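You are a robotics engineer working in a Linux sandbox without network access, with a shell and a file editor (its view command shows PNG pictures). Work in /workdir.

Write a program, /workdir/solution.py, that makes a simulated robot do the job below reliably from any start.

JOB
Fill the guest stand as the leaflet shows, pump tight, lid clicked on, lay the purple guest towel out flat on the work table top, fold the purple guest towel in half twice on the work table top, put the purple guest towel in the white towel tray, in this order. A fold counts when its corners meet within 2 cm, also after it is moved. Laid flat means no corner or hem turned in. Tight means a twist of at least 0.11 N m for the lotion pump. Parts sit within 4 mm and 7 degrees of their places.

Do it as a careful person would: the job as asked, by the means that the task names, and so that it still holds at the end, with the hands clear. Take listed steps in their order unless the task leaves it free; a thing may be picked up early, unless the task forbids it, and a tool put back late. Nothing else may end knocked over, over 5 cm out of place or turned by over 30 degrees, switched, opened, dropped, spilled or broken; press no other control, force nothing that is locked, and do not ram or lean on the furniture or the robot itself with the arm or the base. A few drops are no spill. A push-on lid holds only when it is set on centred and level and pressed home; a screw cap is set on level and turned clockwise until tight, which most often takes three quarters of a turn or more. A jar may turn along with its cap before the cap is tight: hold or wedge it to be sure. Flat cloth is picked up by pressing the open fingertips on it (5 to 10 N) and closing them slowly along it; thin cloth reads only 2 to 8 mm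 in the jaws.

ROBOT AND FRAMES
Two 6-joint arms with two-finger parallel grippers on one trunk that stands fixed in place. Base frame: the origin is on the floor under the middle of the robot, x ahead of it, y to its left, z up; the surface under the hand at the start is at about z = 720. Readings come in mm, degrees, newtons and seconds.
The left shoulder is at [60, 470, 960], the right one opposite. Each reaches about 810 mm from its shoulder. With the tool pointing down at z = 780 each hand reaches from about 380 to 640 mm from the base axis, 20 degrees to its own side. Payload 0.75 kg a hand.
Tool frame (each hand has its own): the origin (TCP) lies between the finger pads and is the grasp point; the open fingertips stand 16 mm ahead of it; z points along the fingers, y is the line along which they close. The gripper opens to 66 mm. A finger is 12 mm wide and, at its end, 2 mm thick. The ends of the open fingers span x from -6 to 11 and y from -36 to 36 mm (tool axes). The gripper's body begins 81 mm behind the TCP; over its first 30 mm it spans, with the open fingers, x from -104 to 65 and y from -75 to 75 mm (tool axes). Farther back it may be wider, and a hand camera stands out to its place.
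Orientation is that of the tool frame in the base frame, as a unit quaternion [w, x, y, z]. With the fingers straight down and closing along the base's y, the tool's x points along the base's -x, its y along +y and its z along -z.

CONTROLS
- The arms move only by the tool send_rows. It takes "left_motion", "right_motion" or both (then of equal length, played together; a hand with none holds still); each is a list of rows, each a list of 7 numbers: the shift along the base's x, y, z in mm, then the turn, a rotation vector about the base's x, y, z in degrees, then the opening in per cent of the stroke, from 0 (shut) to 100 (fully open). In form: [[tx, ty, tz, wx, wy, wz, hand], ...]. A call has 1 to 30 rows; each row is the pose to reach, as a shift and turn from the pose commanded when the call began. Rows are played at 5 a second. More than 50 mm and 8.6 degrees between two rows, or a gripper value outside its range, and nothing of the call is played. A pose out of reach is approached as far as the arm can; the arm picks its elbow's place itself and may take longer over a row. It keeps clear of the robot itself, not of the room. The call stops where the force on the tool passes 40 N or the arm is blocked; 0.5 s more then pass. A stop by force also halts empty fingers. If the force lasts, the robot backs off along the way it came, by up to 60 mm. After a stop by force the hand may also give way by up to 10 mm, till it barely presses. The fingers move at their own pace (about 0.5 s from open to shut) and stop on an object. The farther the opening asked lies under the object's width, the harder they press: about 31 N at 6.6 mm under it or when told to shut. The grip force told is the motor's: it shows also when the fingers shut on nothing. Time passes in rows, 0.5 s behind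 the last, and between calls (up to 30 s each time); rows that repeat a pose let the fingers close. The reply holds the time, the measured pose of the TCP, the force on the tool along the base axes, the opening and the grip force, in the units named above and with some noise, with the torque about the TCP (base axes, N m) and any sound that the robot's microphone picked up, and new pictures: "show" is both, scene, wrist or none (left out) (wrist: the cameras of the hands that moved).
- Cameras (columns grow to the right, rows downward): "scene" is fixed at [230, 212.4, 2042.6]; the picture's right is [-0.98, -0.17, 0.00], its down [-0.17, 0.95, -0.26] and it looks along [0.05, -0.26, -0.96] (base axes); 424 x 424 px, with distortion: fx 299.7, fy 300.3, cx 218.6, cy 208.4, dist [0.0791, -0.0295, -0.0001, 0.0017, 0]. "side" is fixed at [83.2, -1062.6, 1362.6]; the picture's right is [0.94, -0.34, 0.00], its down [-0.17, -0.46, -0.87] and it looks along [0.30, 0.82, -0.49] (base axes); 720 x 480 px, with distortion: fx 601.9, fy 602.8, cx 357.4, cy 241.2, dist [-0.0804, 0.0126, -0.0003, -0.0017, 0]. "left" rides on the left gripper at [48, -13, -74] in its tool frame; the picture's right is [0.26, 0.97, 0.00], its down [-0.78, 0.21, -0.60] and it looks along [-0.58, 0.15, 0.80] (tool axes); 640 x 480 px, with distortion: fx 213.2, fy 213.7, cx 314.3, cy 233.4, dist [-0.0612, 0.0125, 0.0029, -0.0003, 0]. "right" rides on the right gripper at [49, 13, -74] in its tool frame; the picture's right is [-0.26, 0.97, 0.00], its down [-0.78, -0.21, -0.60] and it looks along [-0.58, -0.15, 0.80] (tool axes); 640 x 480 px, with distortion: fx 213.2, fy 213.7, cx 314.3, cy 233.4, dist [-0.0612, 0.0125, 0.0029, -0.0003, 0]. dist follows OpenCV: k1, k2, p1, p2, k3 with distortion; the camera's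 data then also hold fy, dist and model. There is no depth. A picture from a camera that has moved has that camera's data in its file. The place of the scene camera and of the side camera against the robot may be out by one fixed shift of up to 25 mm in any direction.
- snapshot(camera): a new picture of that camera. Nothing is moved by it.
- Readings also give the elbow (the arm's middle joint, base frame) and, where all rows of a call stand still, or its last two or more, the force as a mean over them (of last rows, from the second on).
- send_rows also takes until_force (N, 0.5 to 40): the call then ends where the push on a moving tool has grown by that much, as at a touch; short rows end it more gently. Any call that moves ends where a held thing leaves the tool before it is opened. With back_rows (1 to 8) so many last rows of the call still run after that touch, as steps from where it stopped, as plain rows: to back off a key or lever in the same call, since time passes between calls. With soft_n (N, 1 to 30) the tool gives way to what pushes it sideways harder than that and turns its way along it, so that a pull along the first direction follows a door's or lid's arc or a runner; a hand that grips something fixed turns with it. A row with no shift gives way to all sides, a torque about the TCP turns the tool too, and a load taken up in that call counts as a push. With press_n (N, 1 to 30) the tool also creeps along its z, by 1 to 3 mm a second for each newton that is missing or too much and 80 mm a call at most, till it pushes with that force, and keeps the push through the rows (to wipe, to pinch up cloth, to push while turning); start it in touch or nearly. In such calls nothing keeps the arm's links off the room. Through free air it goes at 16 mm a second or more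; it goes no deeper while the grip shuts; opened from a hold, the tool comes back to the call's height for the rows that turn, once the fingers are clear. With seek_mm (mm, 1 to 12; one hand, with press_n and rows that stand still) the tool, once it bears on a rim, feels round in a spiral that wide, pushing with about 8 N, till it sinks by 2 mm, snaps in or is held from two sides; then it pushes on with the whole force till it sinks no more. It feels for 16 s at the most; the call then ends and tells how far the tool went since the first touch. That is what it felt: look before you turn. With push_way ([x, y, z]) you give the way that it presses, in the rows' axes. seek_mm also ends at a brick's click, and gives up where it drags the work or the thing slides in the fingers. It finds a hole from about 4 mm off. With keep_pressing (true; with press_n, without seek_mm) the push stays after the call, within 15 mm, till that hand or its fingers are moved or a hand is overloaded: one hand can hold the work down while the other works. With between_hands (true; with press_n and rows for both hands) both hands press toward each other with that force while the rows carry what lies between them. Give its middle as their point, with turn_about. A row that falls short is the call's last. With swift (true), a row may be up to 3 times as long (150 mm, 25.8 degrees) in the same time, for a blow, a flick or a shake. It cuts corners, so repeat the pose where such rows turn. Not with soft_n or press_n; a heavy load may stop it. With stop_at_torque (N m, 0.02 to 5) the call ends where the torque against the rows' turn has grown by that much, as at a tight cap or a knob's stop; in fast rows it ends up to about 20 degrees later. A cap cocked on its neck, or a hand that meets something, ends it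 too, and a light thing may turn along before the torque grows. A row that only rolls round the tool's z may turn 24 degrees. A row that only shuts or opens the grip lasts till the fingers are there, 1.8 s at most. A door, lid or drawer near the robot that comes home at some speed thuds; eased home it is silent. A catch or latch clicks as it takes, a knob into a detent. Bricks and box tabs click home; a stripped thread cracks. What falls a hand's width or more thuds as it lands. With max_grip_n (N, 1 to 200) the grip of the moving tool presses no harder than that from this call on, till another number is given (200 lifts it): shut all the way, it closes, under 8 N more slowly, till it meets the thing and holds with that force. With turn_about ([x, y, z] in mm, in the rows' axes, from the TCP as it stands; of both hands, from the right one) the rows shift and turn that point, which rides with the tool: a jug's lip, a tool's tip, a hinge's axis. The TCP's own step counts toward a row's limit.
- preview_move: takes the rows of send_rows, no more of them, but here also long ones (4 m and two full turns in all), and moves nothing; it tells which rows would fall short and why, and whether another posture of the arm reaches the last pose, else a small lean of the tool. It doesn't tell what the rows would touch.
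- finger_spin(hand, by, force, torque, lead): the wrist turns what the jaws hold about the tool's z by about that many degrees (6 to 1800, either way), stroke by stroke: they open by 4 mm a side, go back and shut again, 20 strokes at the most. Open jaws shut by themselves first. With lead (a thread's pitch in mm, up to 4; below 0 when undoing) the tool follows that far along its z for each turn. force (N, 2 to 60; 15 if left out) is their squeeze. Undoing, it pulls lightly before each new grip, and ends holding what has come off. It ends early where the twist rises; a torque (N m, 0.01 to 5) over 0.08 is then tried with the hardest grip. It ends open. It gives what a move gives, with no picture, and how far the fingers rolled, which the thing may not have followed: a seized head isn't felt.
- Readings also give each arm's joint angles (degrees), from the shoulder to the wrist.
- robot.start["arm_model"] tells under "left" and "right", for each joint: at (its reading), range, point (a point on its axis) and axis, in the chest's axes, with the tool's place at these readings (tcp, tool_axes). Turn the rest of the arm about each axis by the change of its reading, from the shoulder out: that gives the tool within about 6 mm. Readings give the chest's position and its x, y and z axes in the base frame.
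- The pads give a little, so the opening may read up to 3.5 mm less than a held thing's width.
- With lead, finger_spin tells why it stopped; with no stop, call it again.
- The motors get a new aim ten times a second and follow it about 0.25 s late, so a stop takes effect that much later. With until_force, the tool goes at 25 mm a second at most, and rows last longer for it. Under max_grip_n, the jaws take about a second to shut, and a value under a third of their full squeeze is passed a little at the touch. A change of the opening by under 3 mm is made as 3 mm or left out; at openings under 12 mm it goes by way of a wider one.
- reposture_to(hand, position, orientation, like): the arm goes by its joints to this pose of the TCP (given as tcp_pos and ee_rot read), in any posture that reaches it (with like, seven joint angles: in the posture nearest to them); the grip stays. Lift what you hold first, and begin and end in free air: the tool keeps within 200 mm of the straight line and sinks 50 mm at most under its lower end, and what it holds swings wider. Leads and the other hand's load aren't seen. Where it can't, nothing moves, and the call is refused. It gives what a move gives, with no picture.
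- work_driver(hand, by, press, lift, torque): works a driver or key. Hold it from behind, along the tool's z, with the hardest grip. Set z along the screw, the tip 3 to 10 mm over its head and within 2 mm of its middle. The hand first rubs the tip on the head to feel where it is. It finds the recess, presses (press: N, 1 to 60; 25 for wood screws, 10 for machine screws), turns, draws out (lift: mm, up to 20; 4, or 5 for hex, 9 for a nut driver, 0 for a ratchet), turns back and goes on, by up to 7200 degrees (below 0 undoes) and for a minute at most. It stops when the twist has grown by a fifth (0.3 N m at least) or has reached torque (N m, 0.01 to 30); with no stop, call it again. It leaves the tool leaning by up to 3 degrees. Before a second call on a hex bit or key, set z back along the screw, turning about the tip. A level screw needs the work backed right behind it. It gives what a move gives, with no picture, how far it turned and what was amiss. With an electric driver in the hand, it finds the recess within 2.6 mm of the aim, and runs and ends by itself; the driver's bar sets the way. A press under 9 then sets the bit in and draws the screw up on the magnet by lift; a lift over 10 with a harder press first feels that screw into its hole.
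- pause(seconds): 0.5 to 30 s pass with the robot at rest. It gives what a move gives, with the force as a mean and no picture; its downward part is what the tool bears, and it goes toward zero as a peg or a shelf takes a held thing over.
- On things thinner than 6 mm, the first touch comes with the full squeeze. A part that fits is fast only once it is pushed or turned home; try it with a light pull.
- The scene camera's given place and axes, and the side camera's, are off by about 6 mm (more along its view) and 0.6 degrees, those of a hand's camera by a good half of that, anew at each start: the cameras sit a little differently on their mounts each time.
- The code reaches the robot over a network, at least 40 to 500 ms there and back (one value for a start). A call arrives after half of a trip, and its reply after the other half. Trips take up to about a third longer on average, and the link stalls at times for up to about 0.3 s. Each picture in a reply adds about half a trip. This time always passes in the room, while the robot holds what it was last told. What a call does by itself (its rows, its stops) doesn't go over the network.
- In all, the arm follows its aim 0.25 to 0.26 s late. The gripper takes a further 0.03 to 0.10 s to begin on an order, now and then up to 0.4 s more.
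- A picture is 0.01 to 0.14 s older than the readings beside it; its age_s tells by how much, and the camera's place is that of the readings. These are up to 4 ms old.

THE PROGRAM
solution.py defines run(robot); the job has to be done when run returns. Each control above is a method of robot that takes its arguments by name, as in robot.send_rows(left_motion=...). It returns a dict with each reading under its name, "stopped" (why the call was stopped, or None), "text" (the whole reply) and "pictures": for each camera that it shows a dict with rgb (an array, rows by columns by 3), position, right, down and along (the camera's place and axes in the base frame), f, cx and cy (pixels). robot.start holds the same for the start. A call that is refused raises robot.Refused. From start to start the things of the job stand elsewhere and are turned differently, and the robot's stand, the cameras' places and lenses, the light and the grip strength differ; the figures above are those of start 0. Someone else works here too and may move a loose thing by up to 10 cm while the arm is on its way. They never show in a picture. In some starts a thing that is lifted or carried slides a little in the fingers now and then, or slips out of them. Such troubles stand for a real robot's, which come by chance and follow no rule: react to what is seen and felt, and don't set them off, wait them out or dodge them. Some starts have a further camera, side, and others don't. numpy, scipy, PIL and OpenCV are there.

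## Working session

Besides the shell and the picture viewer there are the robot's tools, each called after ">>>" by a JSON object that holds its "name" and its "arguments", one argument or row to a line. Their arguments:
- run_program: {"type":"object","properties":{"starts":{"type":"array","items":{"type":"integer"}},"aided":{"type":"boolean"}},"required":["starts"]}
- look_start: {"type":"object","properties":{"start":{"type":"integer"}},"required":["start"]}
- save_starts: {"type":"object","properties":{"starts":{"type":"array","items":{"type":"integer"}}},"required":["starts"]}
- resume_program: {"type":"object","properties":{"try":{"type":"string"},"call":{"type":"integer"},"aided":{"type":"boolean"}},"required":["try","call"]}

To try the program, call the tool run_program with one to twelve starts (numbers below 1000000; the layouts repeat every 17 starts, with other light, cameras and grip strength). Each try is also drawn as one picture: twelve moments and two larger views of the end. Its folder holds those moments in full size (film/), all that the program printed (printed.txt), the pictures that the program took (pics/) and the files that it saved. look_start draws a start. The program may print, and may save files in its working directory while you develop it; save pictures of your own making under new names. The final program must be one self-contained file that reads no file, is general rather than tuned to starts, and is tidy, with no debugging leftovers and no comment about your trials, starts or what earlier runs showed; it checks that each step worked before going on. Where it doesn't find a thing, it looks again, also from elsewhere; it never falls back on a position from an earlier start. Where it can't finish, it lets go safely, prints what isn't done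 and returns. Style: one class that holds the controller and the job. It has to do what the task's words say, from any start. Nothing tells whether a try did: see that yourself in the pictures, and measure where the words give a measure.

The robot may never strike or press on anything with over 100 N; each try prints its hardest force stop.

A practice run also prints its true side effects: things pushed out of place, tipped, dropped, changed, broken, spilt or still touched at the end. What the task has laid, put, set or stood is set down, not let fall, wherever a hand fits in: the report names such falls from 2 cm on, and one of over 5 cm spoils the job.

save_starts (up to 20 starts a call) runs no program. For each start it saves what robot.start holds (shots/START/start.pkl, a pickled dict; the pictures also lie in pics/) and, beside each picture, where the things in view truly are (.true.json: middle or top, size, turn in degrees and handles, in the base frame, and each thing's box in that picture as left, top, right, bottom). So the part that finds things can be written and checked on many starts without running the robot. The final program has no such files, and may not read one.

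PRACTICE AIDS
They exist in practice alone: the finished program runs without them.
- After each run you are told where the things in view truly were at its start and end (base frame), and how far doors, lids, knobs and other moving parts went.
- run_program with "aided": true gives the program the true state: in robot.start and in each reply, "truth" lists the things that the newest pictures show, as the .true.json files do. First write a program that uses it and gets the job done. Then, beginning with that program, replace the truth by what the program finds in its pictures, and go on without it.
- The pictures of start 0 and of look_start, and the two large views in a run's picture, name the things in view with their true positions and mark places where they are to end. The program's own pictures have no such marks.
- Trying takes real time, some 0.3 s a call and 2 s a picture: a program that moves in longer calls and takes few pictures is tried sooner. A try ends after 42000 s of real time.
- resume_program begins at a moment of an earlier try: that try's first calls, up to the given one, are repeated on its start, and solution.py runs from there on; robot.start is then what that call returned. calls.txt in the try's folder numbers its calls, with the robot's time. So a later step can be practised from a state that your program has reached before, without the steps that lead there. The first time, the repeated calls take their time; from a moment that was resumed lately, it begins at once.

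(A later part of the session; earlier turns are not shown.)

```bash
cd /workdir/dev; cat arms.py
```

```text
# ---------------------------------------------------------------- the arms

HANDS = ('left', 'right')
SIDE, OTHER = {'left': 1, 'right': -1}, {'left': 'right', 'right': 'left'}
TABLE = 720.0
STROKE = 66.0
TIP = np.array([3.7, 0.0, 14.7])                          # middle of the fingertips in the tool frame
PAD = np.array([2.0, 0.0, 14.7])                          # where a round thing's axis passes between them
WRIST, LINK = np.array([0, 0, -200.0]), 303.0             # the wrist's joint in the tool frame; length of upper arm and forearm
PEDESTAL = (180.0, 833.0)                                 # front and top of the robot's own stand
HEADINGS = sorted(range(-120, 121, 10), key=abs)          # the ways that a hand may face, the best first
ALL_ROUND = range(-170, 171, 10)
JOINTS = [0, 1, 3, 4, 5, 6]
LEAST = np.array([-360, -360, 24, -360, 8, -360])         # the elbow and the wrist are never to be straight

# A moving joint trails its command by: an offset, sag per load, friction, and friction per load (degrees).
TRAIL = np.array([[0, 0, 0.2, 0], [0, 1.35, 0.3, 0.5], [0, 0.7, 0.43, 0], [0, 0, 0.1, 0], [0, 0, 0.2, 0], [0, 0, 0.18, 0]])
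TRAIL_SPREAD = np.array([[0.3, 0, 0.07, 0], [0.7, 0.3, 0.15, 0.2], [0.5, 0.4, 0.1, 0.1], [0.3, 0, 0.05, 0],
                         [0.4, 0, 0.07, 0], [0.3, 0, 0.07, 0]])


def arm_of(start, hand):
    model = start['arm_model'][hand]
    chest = frame(start['chest position'], np.array(start['chest axes']).T)
    tool = frame(model['tcp'], Rotation.from_matrix(np.array(model['tool_axes']).T).as_matrix())
    return {'axes': unit(np.array(model['axis'])[JOINTS]) @ chest[:3, :3].T,
            'points': apply(chest, np.array(model['point'])[JOINTS]), 'tool': chest @ tool,
            'at': np.array(model['at'])[JOINTS], 'range': np.maximum(np.array(model['range'])[JOINTS], LEAST[:, None])}


def arm_pose(arm, q):
    """The tool's pose at the joint angles q, and its change per degree of each joint."""
    pose, axes, points = np.eye(4), [], []
    for axis, point, angle in zip(arm['axes'], arm['points'], q - arm['at']):
        axes.append(pose[:3, :3] @ axis)
        points.append(apply(pose, point))
        spin = turn(axis * angle)
        pose = pose @ frame(point - spin @ point, spin)
    pose = pose @ arm['tool']
    return pose, np.r_[np.radians(np.cross(axes, pose[:3, 3] - np.array(points))).T, np.transpose(axes)]


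def trail_terms(arm, q, way):
    """Per joint, what the numbers of TRAIL are multiplied with at q, when it moves this way (-1 to 1)."""
    pose, slopes = arm_pose(arm, q)
    load = (slopes[2] + np.radians(np.cross(slopes[3:].T, -100 * pose[:3, 2]))[:, 2]) / np.radians(400)
    return np.c_[np.ones(6), load, way, way * np.abs(load)]


def arm_joints(arm, goal, q, rounds=12):
    """Joint angles near q that bring the tool to goal, and the room they leave to their limits."""
    scale = np.array([1, 1, 1, 4, 4, 4.0])
    for _ in range(rounds):
        pose, slopes = arm_pose(arm, q)
        error, slopes = offset(goal, pose) * scale, slopes * scale[:, None]
        if np.abs(error).max() < 0.02:
            return q, np.min([q - arm['range'][:, 0], arm['range'][:, 1] - q])
        step = np.linalg.solve(slopes.T @ slopes + 0.01 * np.eye(6), slopes.T @ error)
        q = q + step * min(1.0, 30 / np.abs(step).max())
    return q, -np.abs(error).max()


def within_range(arm, q):
    """The joint angles q kept off their limits; where the elbow would be too straight, the wrist is drawn in toward the shoulder."""
    return np.clip(q + max(0.0, LEAST[2] - q[2]) * np.array([0, -0.5, 1, 0, -0.5, 0]), *(arm['range'] + [0.5, -1]).T)


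def forearm(arm, pose):
    """Points along the forearm's axis, with the tool at pose."""
    wrist, shoulder = apply(pose, WRIST), arm['points'][1]
    half = (wrist - shoulder) / 2
    up = unit(np.cross(half, np.cross([0, 0, 1], half)))
    return np.linspace(wrist, shoulder + half + up * np.sqrt(max(0.0, LINK ** 2 - half @ half)), 12)


def arm_points(hand, arm, pose):
    """Points all round a hand at pose and its forearm, with room to spare."""
    shares = np.array(np.meshgrid(*[(0, 0.5, 1)] * 3)).reshape(3, -1).T
    boxes = [low - 12 + shares * (high - low + 24) for low, high in hand_boxes(hand, 30)[:10]]
    return np.concatenate([apply(pose, np.concatenate(boxes))] + [forearm(arm, pose) + 70 * way for way in np.r_[np.eye(3), -np.eye(3)]])


def tool_axes(heading=0.0, lean=0.0, sideways=0.0):
    """Fingers down with the camera looking toward heading, then leant that way and to the left of it."""
    return turn([0, 0, heading]) @ turn([0, -lean, 0]) @ turn([sideways, 0, 0]) @ np.diag([-1.0, 1, -1])


def heading_of(pose):
    return np.degrees(np.arctan2(-pose[0, 1], pose[1, 1]))


def tilt_of(pose):
    return np.degrees(np.arccos(np.clip(pose[2, 2], -1, 1)))


def tool_at(point, axes, held=TIP):
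    """The tool pose that brings held, a point in the tool frame, to point."""
    return frame(np.asarray(point, float) - axes @ held, axes)


def lifted(pose, height):
    return frame(pose[:3, 3] + [0, 0, height], pose[:3, :3])


def along_path(poses, knots, times):
    """Poses at the given times on the polyline through poses, which are passed at the times knots."""
    out = []
    for t in times:
        k = min(np.searchsorted(knots, t, 'right') - 1, len(poses) - 2)
        out.append(nudged(poses[k], offset(poses[k + 1], poses[k]) * (t - knots[k]) / (knots[k + 1] - knots[k])))
    return out
```

```bash
cd /workdir/dev; cat job_towel.py
```

```text
    # ------------------------------------------------------------ seeing and taking cloth

    def stand_by(self, hand):
        goal = tool_at([330, 360 * SIDE[hand], TABLE + 260], tool_axes())
        if np.linalg.norm(offset(goal, self.pose(hand))) > 20:
            self.travel(hand, goal, STROKE)

    def free_band(self, depth=SHORT):
        """Where the towel's near edge belongs, and the right and left ends of the free table behind it."""
        near = max(PEDESTAL[0] + 74, self.top_of('blue tray')[:, 0].min() - 10)
        tops = [np.r_[self.top_of('blue tray', 8), self.top_of('stand', 8)], self.top_of('white tray', 8)]
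        right, left = (top[(top[:, 0] > near - 15) & (top[:, 0] < near + depth + 35), 1] for top in tops)
        return near, right.max(initial=-400), left.min(initial=400)

    def towel_place(self):
        """The middle of the towel's near edge when it lies flat between the trays, with room for a finger on its left."""
        near, right, left = self.free_band()
        spare = left - right - LONG
        return np.array([near, right + LONG / 2 + np.clip(spare - 48, min(18, spare / 2), 45)])

    def see_towel(self, hand, point, level=TABLE + 3):
        """The towel's outline and corners, from as many views as it takes to see all of it."""
        self.stand_by(OTHER[hand])
        views, spot = [], np.array(point[:2])
        for heading in (0, 0, 25, -25, 50):
            views.append(self.look_down(hand, np.clip(spot, [270, -400], [600, 400]), 350, heading * -SIDE[hand]))
            outline, unsure = towel_outline(views, level)
            if len(outline) > 100 and not unsure.any():
                break
            if len(outline) > 100:
                spot = outline[np.argmax(sum(np.roll(unsure, k) * (40 - abs(k)) for k in range(-39, 40)))] - [10, 0]
            else:
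                spot = point[:2] + turn([0, 0, 100 * len(views)])[:2, 0] * 130
        if len(outline) < 100:
            raise Trouble('the towel was not found')
        show_corners(outline, corners_of(outline, unsure)); peek(self, self.robot, 'seen')
        return outline, corners_of(outline, unsure)

    def see_corner(self, hand, point, within):
        """The corner that the hand's camera shows nearest to point, or None."""
        corners = [c for c in corners_of(*towel_outline([self.look(hand)])) if np.linalg.norm(c.point - point) < within]
        return min(corners, key=lambda c: np.linalg.norm(c.point - point), default=None)

    def see_edge(self, point, outward, level):
        """From above it, the towel's edge near point that faces outward: its middle and which way it faces."""
        self.stand_by('right')
        for height, ahead in ((150, 0), (190, 40), (190, -40)):
            spot = np.r_[point + ahead * outward, TABLE + height]
            self.travel('left', self.aloft('left', spot, angle_of(outward) - 90), STROKE, show=True)
            seen = towel_outline([self.look('left')], level)
            edge = edge_of(*seen, point, outward, 40)
            if edge:
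                return middle_of(*seen, *edge), edge[1]
        raise Trouble("the towel's edge was not found")

    def cloth_grasp(self, hand, point, heading, leeway, opening=40, other=(), room=5):
        """The pose with both fingertips down on point that closes about across heading, clear of the other arm's points; or None."""
        def rolls_freely(roll, lean):
            poses = [tool_at(np.r_[point[:2], TABLE + 35], tool_axes(bearing + np.sign(roll) * by, lean * by / abs(roll)))
                     for by in range(45, int(abs(roll)) - 15, 15)]
            return all(self.room(hand, pose, opening, other) > 0 for pose in poses)

        bearing, options, other = self.bearing(hand, point), [], np.reshape(other, (-1, 3))
        points, in_tray = np.r_[self.obstacles(), self.top_of('blue tray', 8.0)], self.over('white tray', np.r_[point[:2], TABLE], -32)
        if in_tray:
            points = np.r_[points, self.top_of('white tray', 6.0)]
            points = points[~self.over('white tray', points, -8)]
        points = np.r_[points + (points[:, :1] <= PEDESTAL[0]) * np.array([12, 0, 12]), other]
        if point[0] < self.free_band()[0] - 35:
            return None
        for way in heading + np.arange(-180, 180, 15):
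            off, outward = abs(wrap(way - heading, 180)), abs(wrap(way - bearing))
            cost = off / leeway + outward / 90 + 1.5 * (abs(wrap(way - heading)) > 90)
            options += [(cost + abs(lean) / 15, way, lean) for lean in range(-24, 41, 4) if off <= 3 * leeway and outward < 150]
        for _, way, lean in sorted(options):
            pose = tool_at(np.r_[point[:2], TABLE + 3 + 4 * in_tray], tool_axes(way, lean))
            if self.reach(hand, apply(pose, WRIST)) < 610 and self.room(hand, lifted(pose, 5), opening, points) > room \
                    and cdist(forearm(self.arm[hand], pose), other).min(initial=np.inf) > 45 and rolls_freely(wrap(way - bearing), lean) \
                    and all(self.room_in_joints(hand, lifted(pose, up)) > 3 for up in (-10, 70)):
                return pose
        return None

    def corner_grasp(self, hand, corner, toward, other=()):
        """A grasp for a corner: on the hem that leads toward a point if it lies clean, else round its tip, else farther along."""
        along, across = sorted(corner.edges, key=lambda edge: edge @ (corner.point - toward))
        across = unit(across - across @ along * along)
        options = [(inset * along + 12 * across, along, 10 + inset / 8) for inset in (INSET, 35, 60, 85)]
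        options.insert(1, (17 * corner.inward, corner.inward, 25))
        for shift, way, leeway in options[int(abs(corner.angle - 90) > 20 or corner.flaw > 7):]:
            grasp = self.cloth_grasp(hand, corner.point + shift, angle_of(way), leeway, other=other)
            if grasp is not None:
                return grasp
        return None

    def aloft(self, hand, point, heading):
        """The pose with the fingertips at point that leans away from the shoulder as little as its reach allows."""
        out, options = turn([0, 0, self.bearing(hand, point)]), []
        for lean in range(0, 70, 4):
            pose = tool_at(point, turn(-lean * out[:, 1]) @ tool_axes(heading))
            options.append((self.room_in_joints(hand, pose), pose))
            if options[-1][0] > 6:
                break
        return max(options, key=lambda option: option[0])[1]

    def reach(self, hand, point):
        return np.linalg.norm(point[..., :2] - self.arm[hand]['points'][0][:2], axis=-1)

    def tips(self, hand):
        return apply(self.pose(hand), TIP)

    def span(self):
        return np.linalg.norm(self.tips('left') - self.tips('right'))

    def pinch(self, hand, grasp, opening, force, rise=12.0):
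        """Press the open fingertips on the cloth, close them along it and lift; gives the thickness held."""
        self.move(hand, self.way_round(hand, self.pose(hand), lifted(grasp, rise + 35)) + [lifted(grasp, rise + 2)], opening, speed=80)
        if self.reply['stopped']:
            raise Trouble(f'the {hand} arm was stopped: {self.reply["stopped"]}')
        self.settle(hand, lifted(grasp, rise), 3.0, 2)
        aim = self.pressing(hand, grasp[:3, 3] + [0, 0, 2], force)
        self.move(hand, frame(aim, grasp[:3, :3]), speed=20, touch=True, show=True)
        say('  pressed', hand, round(heading_of(grasp)), round(np.degrees(np.arccos(-grasp[2, 2]))), self.tips(hand) - apply(grasp, TIP), self.reply[hand + '_force'])
        self.grip({hand: 0}, int(opening / 4.4))
        self.adrift.add(hand)
        self.move(hand, lifted(self.pose(hand), 20), speed=40, show=True)
        say('  closed', self.gap(hand))
        return self.gap(hand)

    def take_corner(self, hand, corner, toward):
        """Pinch up a corner, by sight; gives how far from it the grasp lies."""
        for force in (10, 13, 16):
            other = self.other_arm(hand)
            grasp = self.corner_grasp(hand, corner, toward, other)
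            if grasp is None:
                break
            self.travel(hand, lifted(grasp, 75), STROKE, show=True)
            corner = self.see_corner(hand, corner.point, 45)
            grasp = corner and self.corner_grasp(hand, corner, toward, other)
            if grasp is None:
                break
            if self.pinch(hand, grasp, 40, force) > THIN:
                return np.linalg.norm(apply(grasp, TIP)[:2] - corner.point)
        raise Trouble('a corner of the towel could not be taken')

    def lead(self, stops, headings, opening=None, within=np.inf, **options):
        """Move fingertips through stops (x, y, height over the table); unless they are to open, they must keep the cloth."""
        for first in (0, -1):
            paths = {hand: [self.aloft(hand, np.add(stop, [0, 0, TABLE]), headings[hand]) for stop in stops[hand][first:]] for hand in stops}
            stopped = self.glide(paths, opening and dict.fromkeys(stops, opening), **{'speed': 80, **options})
            if not opening and min(map(self.gap, stops)) < THIN:
                raise Trouble('the towel slipped')
            say('    led', len(self.robot.log), *[offset(self.pose(hand), paths[hand][-1])[:3] for hand in stops])
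            if not stopped and (first or max(np.linalg.norm(offset(paths[hand][-1], self.pose(hand))[:3]) for hand in stops) < within):
                return
        raise Trouble(f'an arm was stopped: {stopped}')

    def release(self, points, headings, way, opening, sweep=((33, 8),)):
        """Open the fingers at points while they go on this way, so that they drag nothing back.

        The sweep (ahead, up) then strokes the hem out."""
        def stops(*steps):
            return {hand: [point + np.r_[ahead * way, rise] for ahead, rise in steps] for hand, point in points.items()}

        self.lead(stops((opening / 2 - 4, 0)), headings, opening, speed=20)
        self.lead(stops(*sweep, (sweep[-1][0], 80)), headings, opening, speed=50, show=True)

    def put_down(self):
        """Lower whatever cloth the hands hold onto the table and let go of it; a hand alone draws it a little to its side."""
        shut, near = [hand for hand in HANDS if self.opening[hand] == 0], self.towel_place()
        full, goals = [hand for hand in shut if self.gap(hand) > THIN], {}
        for hand in (hand for hand in HANDS if hand not in full and (full or hand in shut)):
            self.grip({hand: max(45, self.opening[hand])})
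            self.stand_by(hand)
        for hand in full:
            spot, farthest = self.tips(hand)[:2] - near + [0, 50 * SIDE[hand] * (len(full) == 1)], 120 + 130 * (self.tips(hand)[2] < TABLE + 70)
            goals[hand] = self.aloft(hand, np.r_[near + np.clip(spot, [50, -140], [farthest, 140]), TABLE + 25], self.heading(hand))
        if full:
            self.glide(goals, speed=60)
            self.grip(dict.fromkeys(full, 45))
            self.glide({hand: lifted(self.pose(hand), 80) for hand in full})

    # ------------------------------------------------------------ laying the towel out

    @staticmethod
    def making_way(pose, left, right):
        """Where the left hand, which has taken its corner at pose, waits while the right one takes the other."""
        shift = np.clip(260 - np.linalg.norm(left.point - right.point), 0, 60)
        return frame(pose[:3, 3] + [0, shift, min(shift, 20)], pose[:3, :3])

    def hands_for(self, ends):
        """Which hand best takes which of two corners, and how far from them both the grasps lie; None if there is no way."""
        options = [(np.inf, None)]
        for left, right in (pair for pair in (ends, ends[::-1]) if pair[0].point[1] > pair[1].point[1] - 40):
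            first = self.corner_grasp('left', left, right.point)
            if first is not None:
                taken = [arm_points('left', self.arm['left'], lifted(self.making_way(first, left, right), up)) for up in (-85, -30, 20)]
                second = self.corner_grasp('right', right, left.point, np.concatenate(taken) - [0, 8, 0])
                if second is not None:
                    miss = np.linalg.norm(apply(first, TIP)[:2] - left.point) + np.linalg.norm(apply(second, TIP)[:2] - right.point)
                    options.append((miss + (right.point[1] - left.point[1]) / 100, {'left': left, 'right': right}))
        return min(options, key=lambda option: option[0])

    def take_pair(self, pair):
        """Pinch up a corner with each hand; gives how far from them both the grasps lie."""
        left, right = pair['left'], pair['right']
        self.travel('right', self.aloft('right', np.r_[np.clip(right.point - [0, 70], [300, -400], [520, -280]), TABLE + 230], 50))
        miss = self.take_corner('left', left, right.point)
        waiting = self.making_way(self.pose('left'), left, right)
        if waiting[1, 3] > self.pose('left')[1, 3] + 3:
            self.move('left', [lifted(self.pose('left'), 15), waiting], speed=60)
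        return miss + self.take_corner('right', right, left.point)

    def spread(self):
        """With the towel in both hands: lift it, pull it taut and draw it down onto the table, toward the robot.

        Each hand faces along the hem about as it did when it took it, so that no corner is twisted. Held by a short
        hem it is laid aslant, so that both hands can get at a long one. Gives the length of cloth between the hands."""
        def both(*stops):
            return {hand: [turn([0, 0, slant]) @ [ahead, SIDE[hand] * width / 2, height] + np.r_[near, 0] for ahead, width, height in stops]
                    for hand in HANDS}

        near, slant, span, headings, lifts = self.towel_place(), 0, np.clip(self.span() - 15, 225, 345), {}, {}
        for hand in HANDS:
            away = abs(wrap(self.heading(hand) - angle_of(self.tips(OTHER[hand]) - self.tips(hand)))) > 100
            headings[hand], bearing = SIDE[hand] * (50 if away else -50), self.bearing(hand, self.tips(hand))
            halfway = (bearing + wrap(self.heading(hand) - bearing) + headings[hand]) / 2
            lifts[hand] = [lifted(self.pose(hand), 60), self.aloft(hand, self.tips(hand) + [0, SIDE[hand] * max(0, 130 - self.span() / 2), 130], halfway)]
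        self.glide(lifts)
        self.lead(both((160, span, 340), (160, span + 10, 340)), headings, speed=100)
        for span in np.arange(span + 25, 385, 15):
            before = self.span()
            self.lead(both((160, span, 340)), headings, speed=40, touch=True)
            say('  span', round(span), round(self.span() - before, 1), self.gap('left'), self.gap('right'))
            if self.span() - before < 9.8:
                break
        peek(self, self.robot, 'taut %s %.0f' % (list(headings.values()), self.span()))
        span = self.span() - 8
        hang, last = min(LONG - 25, SHORT * LONG / (span + 55)), min(span, LONG - 2 * INSET)
        if span > SHORT:
            headings = {hand: FACING[hand] if headings[hand] * FACING[hand] > 0 else headings[hand] for hand in HANDS}
< truncated lines 242-315 >
...= len(missed) < 4 and self.best_pair([(cost(ends), ends) for ends in combinations(corners, 2)])
                if pair:
                    missed += [corner.point for corner in pair.values()]
                    length, kept = self.take_pair(pair) + self.spread(), count(pair.values(), held)
                    held, turned, again = [self.tips(hand)[:2] for hand in HANDS], not kept, (again + 1) * (kept > 1)
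                    say('  length', length)
                else:
                    corners = sorted((c for c in corners if count([c], missed) < 3), key=lambda c: doubt_in(c) + 25 * count([c], missed))
                    missed += [corner.point for corner in corners]
                    self.draw_out(self.take_anyhow(outline, corners))
                    held = []
                missed = []
            except Trouble as trouble:
                print(trouble)
                self.put_down()
        raise Trouble('the towel would not lie flat')

    def best_pair(self, options):
        """Of (cost, two corners), the cheapest that can be taken, counting in how well; by hand, or None."""
        least, best = np.inf, None
        for cost, ends in sorted(options, key=lambda option: option[0]):
            if cost + 8 < least and np.linalg.norm(ends[0].point - ends[1].point) > 170:
                miss, pair = self.hands_for(ends)
                if cost + miss / 4 < least:
                    least, best = cost + miss / 4, pair
        return best

    def far_corners(self, outline, corners):
        """The far corners, by hand, if the towel lies flat and crosswise with nothing turned in and can be taken there.

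        The camera's scale may be out, so a little less is asked each time that laying it anew has shown much the same."""
        sides = rectangle_of(corners)
        if not sides or np.abs(sides[1] - [LONG, SHORT, LONG, SHORT]).max() > 20 + min(4, self.near_misses):
            return None
        far, doubts, self.near_misses = sides[0], 1 / (1 + 0.6 * self.near_misses), self.near_misses + 1
        say('  sides', sides[1])
        if area_of(outline) < (0.93 + 0.03 * doubts) * LONG * SHORT or max(c.flaw for c in corners) > 10.5 - 2.5 * doubts:
            return None
        for hand in HANDS:
            grasp = self.corner_grasp(hand, far[hand], far[OTHER[hand]].point)
            if grasp is None or np.linalg.norm(apply(grasp, TIP)[:2] - far[hand].point) > 25 or abs(wrap(heading_of(grasp) - FACING[hand])) > 30:
                return None
        return far

    # ------------------------------------------------------------ folding the towel and putting it away

    def fold_lengthwise(self, far):
        """Bring the far corners onto the near ones, which makes a strip.

        The towel is first pulled taut, which shows how deep each hand has bitten into it. It folds like paper,
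        so the hands keep square to its lower half; how high they go sets where it folds."""
        def both(*stops):
            points = [np.c_[middle + np.outer([span / 2, -span / 2], left) + np.outer(ahead, out), height * np.ones(2)] for ahead, height in stops]
            return dict(zip(HANDS, np.swapaxes(points, 0, 1))), {hand: askew[hand] + angle_of(out) for hand in HANDS}

        def see_near_edge():
            ends = np.array([self.see_near_corner(hand, middle + (SIDE[hand] * LONG / 2 + STAGGER) * left, out, SIDE[hand] * left) for hand in HANDS])
            along = unit(ends[0] - ends[1])
            peek(self, self.robot, 'top %s' % np.round(ends).tolist())
            return ends, ends.mean(0) - STAGGER * along, np.array([along[1], -along[0]]), along

        self.take_pair(far)
        tips, span = [self.tips(hand)[:2] for hand in HANDS], self.span()
        left = unit(tips[0] - tips[1])
        out = np.array([left[1], -left[0]])
        askew = {hand: self.heading(hand) - angle_of(out) for hand in HANDS}
        middle = np.mean(tips, 0) - (SHORT - 28) * out
        middle += max(10.0, self.free_band()[0] + 12 + abs(left[0]) * LONG / 2 - middle[0]) * out
        self.lead(*both((SHORT - 28, 22)))
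        tips = [self.tips(hand)[:2] for hand in HANDS]
        self.lead(*both((SHORT - 75, 58), (SHORT - 118, 80)), speed=60, show=True)
        corners, middle, out, left = see_near_edge()
        deep = np.clip(SHORT - 15 - (tips - corners) @ out, -8, 25)
        top = 98 - deep.clip(0)
        say('NOTE deep', deep)
        self.lead(*both((145, top), (125, top - 2), (78, 0.72 * top)), speed=60, show=True)
        corners, middle, out, left = see_near_edge()
        points, headings = both((26 + 0.3 * deep, 18))
        self.lead(points, headings, within=4, speed=60, show=True)
        peek(self, self.robot, 'down')
        self.hem = list(corners)
        self.release({hand: points[hand][0] for hand in HANDS}, headings, -out, 32)

    def see_strip(self):
        """The middle of the towel's left end and which way that faces, if it lies folded once; else None."""
        outline = self.see_towel('right', self.towel_place() + [70, 0], TABLE + 9)[0]
        end, outward, size = box_of(outline, [0, 1])
        say('  strip', size, round(area_of(outline) / size.prod(), 2))
        if abs(size[0] - LONG - 5) > 22 or abs(size[1] - 2 * HALF_STRIP) > 14 or area_of(outline) < 0.85 * size.prod():
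            return None
        return end, outward

    def see_near_corner(self, hand, point, out, aside):
        """Where the towel's near edge and its side meet, if the hand's camera shows them, else point; the corner itself may be curled."""
        seen = towel_outline([self.look(hand)])
        near = edge_of(*seen, point - 45 * aside, -out, 30)
        side = near and edge_of(*seen, near[0] + 45 * aside + 55 * out, aside, 30)
        if not side:
            say('NOTE near corner unseen', hand)
            return point
        return near[0] + (side[0] - near[0]) @ aside * (aside - near[1] @ aside / (near[1] @ out) * out)

    def end_grasp(self, end, outward, bite):
        """A grasp with one finger beyond the strip's end, as near to its middle as there is room, and its opening."""
        for beyond, aside, room in ((10, 0, 5), (6, 0, 1), (6, 15, 1), (6, -15, 1), (5, 0, -4), (5, 30, -4), (5, -30, -4)):
            point = end + (beyond - bite) / 2 * outward + aside * np.array([-outward[1], outward[0]])
            grasp = self.cloth_grasp('left', point, angle_of(outward) - 90, 1, bite + beyond, room=room)
            if grasp is not None:
                return grasp, bite + beyond
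        raise Trouble("there is no room for a finger at the towel's end")

    def take_end(self, end, outward):
        """Pinch up both layers at the strip's end; gives the way along the strip and how the grasp lies off its middle."""
        for bite, force in ((BITE, 9), (BITE, 12), (BITE + 5, 14)):
            end, outward = self.see_edge(end, outward, TABLE + 6)
            grasp, opening = self.end_grasp(end, outward, bite)
            if self.pinch('left', grasp, opening, force, 20) > 5:
                aside = apply(grasp, TIP)[:2] - end
                return -outward, aside - aside @ outward * outward
            self.move('left', lifted(grasp, 10), speed=40)
            self.grip({'left': 40}, 6)
            self.move('left', lifted(grasp, 60))
        raise Trouble('the folded towel could not be taken by its end')

    def fold_across(self, end, outward):
        """Bring the strip's left end onto its right end; tells whether that came out true.

        The strip is first drawn within easy reach."""
        def along(*stops):
            return {'left': [np.r_[end + aside - back * way, height] for back, height in stops]}, {'left': angle_of(way) + 90}

        way, aside = self.take_end(end, outward)
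        say('NOTE aside', aside.round(), self.gap('left'))
        end = self.tips('left')[:2] - aside + (LONG - BITE) * way
        drag = max(0.0, min(-110, self.free_band(SHORT / 2)[2] - FOLDED - 31) - end[1])
        end = end - drag * way
        self.lead(*along((LONG - BITE - drag + 10, 60), (LONG - BITE - 5, 65), (245, 114), (175, 122)), show=True)
        end, way = self.see_end(end, way)
        say('NOTE h', round(self.tips('left')[2] - TABLE))
        self.lead(*along((115, 88), (SPRING + 25, 46)), speed=60, show=True)
        for slide in (16, 7):
            say('NOTE slid', round((self.see_end(end, way)[0] - end) @ way))
            end = end + np.clip((self.see_end(end, way)[0] - end) @ way, -5, slide) * way
            points, heading = along((SPRING, 26))
            self.lead(points, heading, within=4, speed=40, show=True)
        say('NOTE short', round((self.see_end(end, way)[0] - self.tips('left')[:2]) @ way - SPRING)); peek(self, self.robot, 'down')
        self.release({'left': points['left'][-1]}, heading, way, 42, ((19, 20), (45, 28)))
        self.call('pause', seconds=2)
        end, way = self.see_end(end, way, TABLE + 12)
        fold, outward = self.see_edge(end - FOLDED * way, -way, TABLE + 14)
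        say('  folded', (end - fold) @ way); peek(self, self.robot, 'FOLDED')
        self.fold = fold, outward
        return abs((end - fold) @ way - FOLDED - 3) < 14 and self.corners_meet()

    def see_end(self, end, way, level=TABLE + 6):
        """The middle of the strip's right end and which way it faces, brought up to date if the left hand sees it from where it is."""
        seen = towel_outline([self.look('left')], level)
        edge = edge_of(*seen, end, way, 45)
        if not edge: say('NOTE end unseen')
        return (middle_of(*seen, *edge), edge[1]) if edge else (end, way)

    def see_folded(self, fold, outward):
        """Find the twice folded towel, whose fold is about there; gives its outline and its size."""
        outline = self.see_towel('left', fold - FOLDED / 2 * outward, TABLE + 16)[0]
        *self.fold, size = box_of(outline, outward)
        return outline, size

    def see_layers(self, height=180, aside=0):
        """The corners of the folded towel's layers, as far as they show from above."""
        point, axes = stack_of(*self.fold)
        self.stand_by(OTHER[self.hand_for(point)])
        view = self.look_down(self.hand_for(point), point - 5 * axes.sum(0), height, angle_of(axes.sum(0)) + aside)
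        return layer_corners(view, point, axes, self.bed(point, 0) + 13)

    def corners_meet(self):
        """Whether the folded towel's corners meet; as a shadow may pass for a hem, it is looked at twice if need be."""
        for height, aside in ((180, 0), (165, -25)):
            corners = self.see_layers(height, aside)
            say('NOTE layers', len(corners), round(cdist(corners, corners).max(initial=0)), len(self.robot.log))
            if len(corners) and cdist(corners, corners).max() < MEETING:
                return True
        return False

    def take_upper(self, point, axes):
        """Pinch up the upper layers at the folded towel's corner, feeling for the height at which the others stay; gives the hand or None."""
        corner = SimpleNamespace(point=point, edges=axes, inward=unit(axes.sum(0)), angle=90, flaw=0)
        hand, height = self.hand_for(point), 16
        grasp = self.corner_grasp(hand, corner, self.fold[0])
        if grasp is None:
            return None
        self.stand_by(OTHER[hand])
        self.travel(hand, lifted(grasp, 90), 40)
        for most in (6.5, 6.5, 9.5, 9.5, STROKE, STROKE):
            gap = self.pinch(hand, lifted(grasp, height), 40, 3, 40 - height)
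            peek(self, self.robot, 'upper %d' % height)
            if 2.8 < gap < most:
                return hand
            self.grip({hand: 40}, 5)
            height += 4 if gap > 2.8 else -5
        return None

    def unfold(self):
        """Lift the twice folded towel by a corner and draw it out on the table."""
        outline = self.see_folded(*self.fold)[0]
        hand = self.take_upper(*stack_of(*self.fold)) or self.take_anyhow(outline, [])
        self.fold, self.hem = None, []
        self.draw_out(hand)

    def fold_towel(self):
        """Lay the towel out and fold it twice; a strip from an earlier attempt is kept if it is still in shape."""
        if self.fold:
            self.unfold()
        strip = self.hem and self.see_strip()
        if not strip:
            self.fold_lengthwise(self.flatten())
            strip = self.see_strip()
        if not strip:
            raise Trouble('the first fold came out crooked')
        if not self.fold_across(*strip):
            raise Trouble('the second fold came out crooked')

    def draw_into_tray(self, fold, outward):
        """Take the towel by its fold and draw it over the rim into the tray; hanging, its layers would part."""
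        def along(*stops):
            return {'left': [np.r_[tray[:2, 3] + ahead * way, height] for ahead, height in stops
                             if ahead > min(60, (fold - tray[:2, 3]) @ way)]}

        point = fold - (BITE - 10) / 2 * outward
        point = np.r_[point, self.bed(point, -32) + 5]
        grasp = tool_at(point, self.aloft('left', point, angle_of(outward) - 90)[:3, :3] @ turn([9, 0, 0]))
        if self.pinch('left', grasp, BITE + 10, 5, 35) < 3:
            raise Trouble('the folded towel could not be taken')
        self.look('left')
        tray = self.board('white tray')
        way = max((sign * tray[:2, k] for sign in (1, -1) for k in (0, 1)), key=lambda way: way @ (tray[:2, 3] - fold + 900 * outward))
        self.move('left', lifted(self.pose('left'), TABLE + 65 - self.tips('left')[2]))
        self.lead(along((-125, 70), (-30, 70), (50, 60), (76, 45), (67, 25)), {'left': angle_of(way) - 90}, within=6, speed=60, show=True)
        self.move('left', lifted(self.pose('left'), TABLE + 12 - self.tips('left')[2]), speed=20, touch=True)
        self.grip({'left': 46}, 10)
        self.move('left', lifted(self.pose('left'), 110), show=True)
        peek(self, self.robot, 'TRAY')

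    def stow_towel(self):
        """Put the folded towel into the tray, and see that all of it lies there and is still folded."""
        for _ in range(4):
            try:
                self.draw_into_tray(*self.see_edge(*self.fold, TABLE + 15))
            except Trouble as trouble:
                print(trouble)
                self.put_down()
            outline, size = self.see_folded(self.tips('left')[:2], turn([0, 0, self.heading('left')])[:2, 1])
            say('NOTE stowed', size, np.abs(apply(inverse(self.board('white tray')), np.c_[outline, 0 * outline[:, 0]])).max(0))
            if (np.abs(size - [FOLDED + 2, 2 * HALF_STRIP]) > [22, 18]).any() or not self.corners_meet():
                raise Trouble("the towel's layers have shifted")
            if self.over('white tray', np.c_[outline, np.full(len(outline), TABLE)], 2).all():
                return
        raise Trouble('the towel would not go into the tray')

    def put_towel_away(self):
        self.fold_towel()
        self.stow_towel()
```

```bash
cd /workdir/dev; sed -n 240,318p job_towel.py; cat job_main.py; grep -n "SPRING\|STAGGER\|PATIENCE\|MEETING\|^FOLDED\|^BITE" *.py | grep -v "^t[0-9]\|^lib\|^e[0-9]\|^p" 
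```

```text
        if span > SHORT:
            headings = {hand: FACING[hand] if headings[hand] * FACING[hand] > 0 else headings[hand] for hand in HANDS}
        else:
            near, slant, headings = near + [40, -65], 20, {hand: headings[hand] + 20 for hand in HANDS}
        self.lead(both((370 - slant, span, hang + 10)), headings)
        self.call('pause', seconds=1)
        self.lead(both((260 - slant, span, hang - 35), (75, span, 50), (28, last, 12)), headings, within=8, show=True)
        self.release({hand: stops[0] for hand, stops in both((28, last, 12)).items()}, headings, -0.3 * turn([0, 0, slant])[:2, 0], 30)
        return span

    def draw_out(self, hand):
        """Let the towel hang from one hand, and draw it down across the table so that its corners show."""
        near, side = self.towel_place(), SIDE[hand]
        self.move(hand, lifted(self.pose(hand), 100))
        spots = (np.clip(self.tips(hand)[:2] - near, [70, -250], [240, 280]), [190, -130 * side], [90, 150 * side])
        stops = [np.r_[near + spot, height] for spot, height in zip(spots, (330, 430, 12))]
        self.lead({hand: stops[:1]}, {hand: self.heading(hand)}, speed=100)
        self.lead({hand: stops[1:2]}, FACING, speed=100)
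        self.call('pause', seconds=1.5)
        self.lead({hand: stops[2:]}, FACING)
        self.release({hand: stops[2]}, FACING, np.zeros(2), 36)

    def take_anyhow(self, outline, corners):
        """Pinch up the first of the corners that can be had, or else any part of the hem; gives the hand."""
        for corner, hand in product(corners, HANDS[::-1]):
            if self.corner_grasp(hand, corner, corner.point) is not None:
                self.stand_by(OTHER[hand])
                self.take_corner(hand, corner, corner.point)
                return hand
        for inside, k in product((12, 45), self.chance.choice(len(outline), 25)):
            along = unit(outline[k] - outline[k - 8])
            point = outline[k - 4] + inside * np.array([-along[1], along[0]])
            hand = self.hand_for(point)
            grasp = self.cloth_grasp(hand, point, angle_of(along), 10)
            if grasp is not None:
                self.stand_by(OTHER[hand])
                self.travel(hand, lifted(grasp, 75), 40)
                if self.pinch(hand, grasp, 40, 12, 20) > THIN:
                    return hand
                break
        raise Trouble('the towel could not be pinched up')

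    def hand_for(self, point):
        return 'left' if point[1] > self.towel_place()[1] + 60 else 'right'

    def bed(self, point, margin):
        """The height of what the towel lies on at point: the table, the tray's floor or, outside margin, its rim."""
        spot = np.r_[point, TABLE]
        return TABLE + (3 if self.over('white tray', spot, margin) else 34 * self.over('white tray', spot, -margin))

    def flatten(self):
        """Lay the towel out flat between the trays; gives its far corners.

        It takes a long hem to do so. Once that is found it is kept while that helps; after a short hem or a
        diagonal, one of the two corners is changed. The longer this takes, the more is left to chance."""
        def count(ends, points):
            return sum(np.linalg.norm(end.point - point) < 65 for end, point in product(ends, points))

        def cost(ends):
            beyond, kept = np.linalg.norm(ends[0].point - ends[1].point) - LONG, min(2, count(ends, held))
            return sum(map(doubt_in, ends)) + max(beyond / 2, -beyond / 5) + keeping[kept] + 25 * count(ends, missed) + \
                (20 * again if kept == 2 else 28 * (not on_outline(outline, *ends))) + self.chance.uniform(0, np.clip(6 * (attempt - 4), 0, 36))

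        held, length, turned, again, missed = self.hem, LONG, True, 0, []
        for attempt in range(24):
            try:
                outline, corners = self.see_towel('right', self.towel_place() + [70, 0])
                far = self.far_corners(outline, corners)
                if far:
                    return far
                share = area_of(outline) / (LONG * SHORT)
                if length < LONG - 40 or (attempt and share < 0.62):
                    keeping = (30, 0, 70)
                else:
                    keeping = (25, 30, 0) if turned and share < 0.93 else (0, 30, 15)
                pair = len(missed) < 4 and self.best_pair([(cost(ends), ends) for ends in combinations(corners, 2)])
                if pair:
                    missed += [corner.point for corner in pair.values()]
                    length, kept = self.take_pair(pair) + self.spread(), count(pair.values(), held)

    # ------------------------------------------------------------ the whole job

    def free_hands(self):
        """Set down what the hands still hold and open them; a thing that was lost is noted where it fell."""
        if not self.load:
            self.put_down()
        elif not self.holds():
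            if self.load != 'brush':
                self.astray[self.load] = self.load_foot()
            self.load = None
            self.grip({'right': STROKE})
        elif self.load not in ('pump', 'brush'):
            self.move('right', lifted(self.pose('right'), 20), speed=40)
            self.set_aside(self.spare_spot(self.load) if tilt_of(self.as_taken) > 148 else self.open_spot())
        elif self.load == 'pump' and np.linalg.norm(self.load_foot() - self.place_of('pump')) < 25:
            self.let_go()
        else:
            self.put_back()

    def attempt(self, step, *names):
        """Do a step; where it goes wrong, free the hands, stand up what has fallen and begin it again."""
        for count in range(14 if step == self.put_towel_away else 6):
            if self.reply['time'] > self.PATIENCE:
                break
            try:
                if count:
                    self.free_hands()
                while self.astray:
                    self.stand_up(*self.astray.popitem())
                return step(*names)
            except Trouble as trouble:
                print(trouble); say('NOTE', trouble, len(self.robot.log), self.reply['time'])
        raise Trouble('a step went wrong again and again')

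    def find_towel_tray(self):
        self.locate_board('left', 'white tray', [420, 280])
        self.look_down('left', self.board('white tray')[:2, 3] + [-30, -130], 230, -50)

    def work(self):
        steps = [('find the things', self.survey),
                 ('stand the mug in its well', self.seat, 'mug'),
                 ('stand the flask in its well', self.seat, 'flask'),
                 ('screw the pump tight onto the flask', self.fit_pump),
                 ('turn the nozzle to the front', self.face_nozzle),
                 ('take the lid off the stand', self.park, 'lid'),
                 ('stand the toothbrush in its socket', self.stand_brush),
                 ('turn the bristles', self.face_bristles),
                 ('stand the pot in its well', self.seat, 'pot'),
                 ('stand the dish in its well', self.seat, 'dish'),
                 ('click the lid on', self.close_pot),
                 ('lay the soap in its dish', self.lay_soap),
                 ('find the towel tray', self.find_towel_tray),
                 ('lay the towel out, fold it twice and put it in its tray', self.put_towel_away)]
        try:
            while steps:
                say('==', steps[0][0], '(%d)' % mark(self, self.robot), self.reply['time'])
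                self.attempt(*steps[0][1:])
                print(f'Done after {self.reply["time"]:.0f} s: {steps.pop(0)[0]}.')
                if len(steps) == 2: self.look_down('right', self.board('stand')[:3, 3]); say('STAND', [rel(self.robot, n)[5:] for n in list(NAMES)[:8]])
        except (Trouble, self.robot.Refused) as trouble:
            print(f'Given up: {trouble}. Not done: {", ".join(step[0] for step in steps)}.'); say('NOTE given up', trouble)
        for step, *names in [(self.free_hands,)] + [(self.stand_by, hand) for hand in HANDS]:
            try:
                step(*names)
            except (Trouble, self.robot.Refused) as trouble:
                print(trouble)


def run(robot):
    Job(robot).work()
cloth.py:7:FOLDED = 178.0                                            # its length when folded twice
cloth.py:8:MEETING = 20.0                                            # how far apart its corners may then be
cloth.py:11:BITE, SPRING = 44.0, 41.5                                 # how much of the strip's end is pinched up, and springs out when let go
cloth.py:12:STAGGER = 10.0                                            # the first fold's top layer is set off by this: it comes out of the second longer
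job_base.py:18:    PATIENCE = 4500.0    # seconds after which no step is begun again
job_main.py:24:            if self.reply['time'] > self.PATIENCE:
job_towel.py:371:            ends = np.array([self.see_near_corner(hand, middle + (SIDE[hand] * LONG / 2 + STAGGER) * left, out, SIDE[hand] * left) for hand in HANDS])
job_towel.py:374:            return ends, ends.mean(0) - STAGGER * along, np.array([along[1], -along[0]]), along
job_towel.py:454:        self.lead(*along((115, 88), (SPRING + 25, 46)), speed=60, show=True)
job_towel.py:458:            points, heading = along((SPRING, 26))
job_towel.py:460:        say('NOTE short', round((self.see_end(end, way)[0] - self.tips('left')[:2]) @ way - SPRING)); peek(self, self.robot, 'down')
job_towel.py:494:            if len(corners) and cdist(corners, corners).max() < MEETING:
```

```bash
cd /workdir/dev; cat t107.py; echo ------; cat dry2.py; echo -----; cat t124.py | head -60; echo ----; cat t125.py | head -60
```

```text
# compare pair choices old/new lib on logged outlines
import sys,glob,pickle,re,numpy as np,time
import lib,lib_old
from dd import load,view_of
from itertools import combinations
from multiprocessing import Pool
def one(run):
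    out=[]; L=load(run); M=pickle.load(open(f'../runs/{run}/marks.pkl','rb'))
    for l in [l for l in open(f'../runs/{run}/log.txt') if l.startswith('seen')]:
        n=int(l.split()[1]); vs=[v for v in L['views'] if v['call']==n-1]
        if not vs or vs[-1]['hand']!='right': continue
        o,u=lib.towel_outline([view_of(L,vs[-1])]); cs=lib.corners_of(o,u); res=[]
        for m in (lib_old,lib):
            J=m.Job.__new__(m.Job); J.__dict__.update(pickle.loads(M[n])[0])
            res.append([J.hands_for(e)[0] for e in combinations(cs[:5],2) if np.linalg.norm(e[0].point-e[1].point)>170])
        out.append((run,n,res))
    return out
with Pool(3) as p: R=sum(p.map(one,sys.argv[1:]),[])
a=np.concatenate([r[2][0] for r in R]); b=np.concatenate([r[2][1] for r in R]); print(len(a),np.isfinite(a).sum(),np.isfinite(b).sum(),(b>a+5).sum())
for r in R:
    if r[2][0]!=r[2][1]: print(r[0],r[1],np.round(r[2]).tolist())
------
from dry import *
lib.layer_corners=lambda v,p,a,l:p+np.array([[0,0],[5,5.]]); lib.peek=lambda *a:None; lib.show_corners=lambda *a:None; lib.say=lambda *a:print(*a) if 'NOTE' in str(a[0]) else None
def rect(x0,y0,a,b):
    c=np.array([(x0,y0),(x0+a,y0),(x0+a,y0+b),(x0,y0+b)]); o=np.concatenate([np.linspace(p,q,int(np.linalg.norm(q-p)/2),endpoint=False) for p,q in zip(c,np.roll(c,-1,0))]); return o,np.zeros(len(o),bool)
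for st in map(int,sys.argv[1:]):
    J=dry(st,stop='mug'); m=J.robot; T=shot(st)[1]; t=T['white towel tray']; J.state[J.part['white tray']]=[*t['centre'][:2],wrap(t['yaw']+90,90)]; J.known.add('white tray'); m.skip=[]; m.width=3
    p=J.towel_place(); O=[rect(p[0],p[1]-LONG/2,SHORT,LONG)]; lib.towel_outline=lambda *a:O[0]
    t0=time.process_time()
    far=J.flatten(); cs=corners_of(*O[0]); pair=J.best_pair([(0,e) for e in combinations(cs,2)]); print(st,p,J.take_pair(pair),J.spread())
    J.fold_lengthwise(far); O[0]=rect(p[0],p[1]-LONG/2,144,LONG); s=J.see_strip(); m.width=7
    J.see_end=lambda e,w,*a:(e,w); J.see_edge=lambda p,o,l:(p,o)
    print(J.fold_across(*s)); O[0]=rect(p[0],p[1]-LONG/2+60,144,178); f=J.fold; m.width=4; J.unfold(); J.fold=f
    O[0]=rect(t['centre'][0]-72,t['centre'][1]-89,144,178)
    try: J.stow_towel()
    except Trouble as e: print(e)
    J.unfold(); J.draw_out(J.take_anyhow(O[0][0],[]))
    O[0]=rect(p[0]+40,p[1]-90,200,190); cs=corners_of(*O[0]); pair=J.best_pair([(0,e) for e in combinations(cs,2)]); print({h:c.point for h,c in pair.items()},J.take_pair(pair)); J.put_down()
    J.take_corner('left',pair['left'],pair['right'].point); J.put_down(); J.draw_out(J.take_anyhow(O[0][0],cs)); print('ok',m.t,time.process_time()-t0)
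-----
import glob,json,sys,re,numpy as np
d='../runs/%s/'%sys.argv[1]
T={int(l.split()[0]):float(l.split()[1]) for l in open(d+'calls.txt') if l[0].isdigit()}
t0=float(re.search(r'after (\d+) s: lay the soap',open(d+'printed.txt').read())[1])
P=sorted((int(f.split('/')[-1].split('_')[0]),f) for f in glob.glob(d+'pics/*t.json'))
print(' '.join('%d%s%s'%(n,f.split('_')[-1][0],str(np.round(json.load(open(f))['position']).astype(int).tolist()).replace(' ','')) for n,f in P if T.get(n,0)>t0 and n<int(sys.argv[2])))
----
import pickle,re,glob,sys,numpy as np
from lib import *
np.set_printoptions(suppress=True,precision=0,linewidth=200)
def pose_of(r,h):
    w,x,y,z=r[h+'_ee_rot']; return frame(r[h+'_tcp_pos'],Rotation.from_quat([x,y,z,w]).as_matrix())
for f in sorted(glob.glob('../runs/05[5-8]_start*/log.txt')):
    ks=[(int(l.split()[1]),'TOUCH' if 'on the other arm' in l else 'would') for l in open(f) if 'STOP' in l and 'other arm' in l]
    if not ks: continue
    try: P=pickle.load(open(f[:-3]+'pkl','rb'))
    except Exception as e: print(f,e); continue
    arm={h:arm_of(P['start'],h) for h in HANDS}
    for k,kind in ks:
        e=P['log'][k]; r=[v for v in e.values() if isinstance(v,dict) and 'left_tcp_pos' in v][0]
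        T={h:pose_of(r,h) for h in HANDS}; o=[]
        for h in HANDS:
            oth=arm_points(OTHER[h],arm[OTHER[h]],T[OTHER[h]])
            o+=[room_between(hand_boxes(h,66),T[h],oth),cdist(forearm(arm[h],T[h]),oth).min()]
        print(f[8:-8],k,kind,'room/forearm L,R',np.array(o),'axes %.0f'%cdist(*[forearm(arm[h],T[h]) for h in HANDS]).min(),*['%s %s h%.0f t%.0f'%(h[0],T[h][:3,3],heading_of(T[h]),180-tilt_of(T[h])) for h in HANDS],'Rwrist in L',apply(inverse(T['left']),apply(T['right'],WRIST)),'Lwrist in R',apply(inverse(T['right']),apply(T['left'],WRIST)))
```

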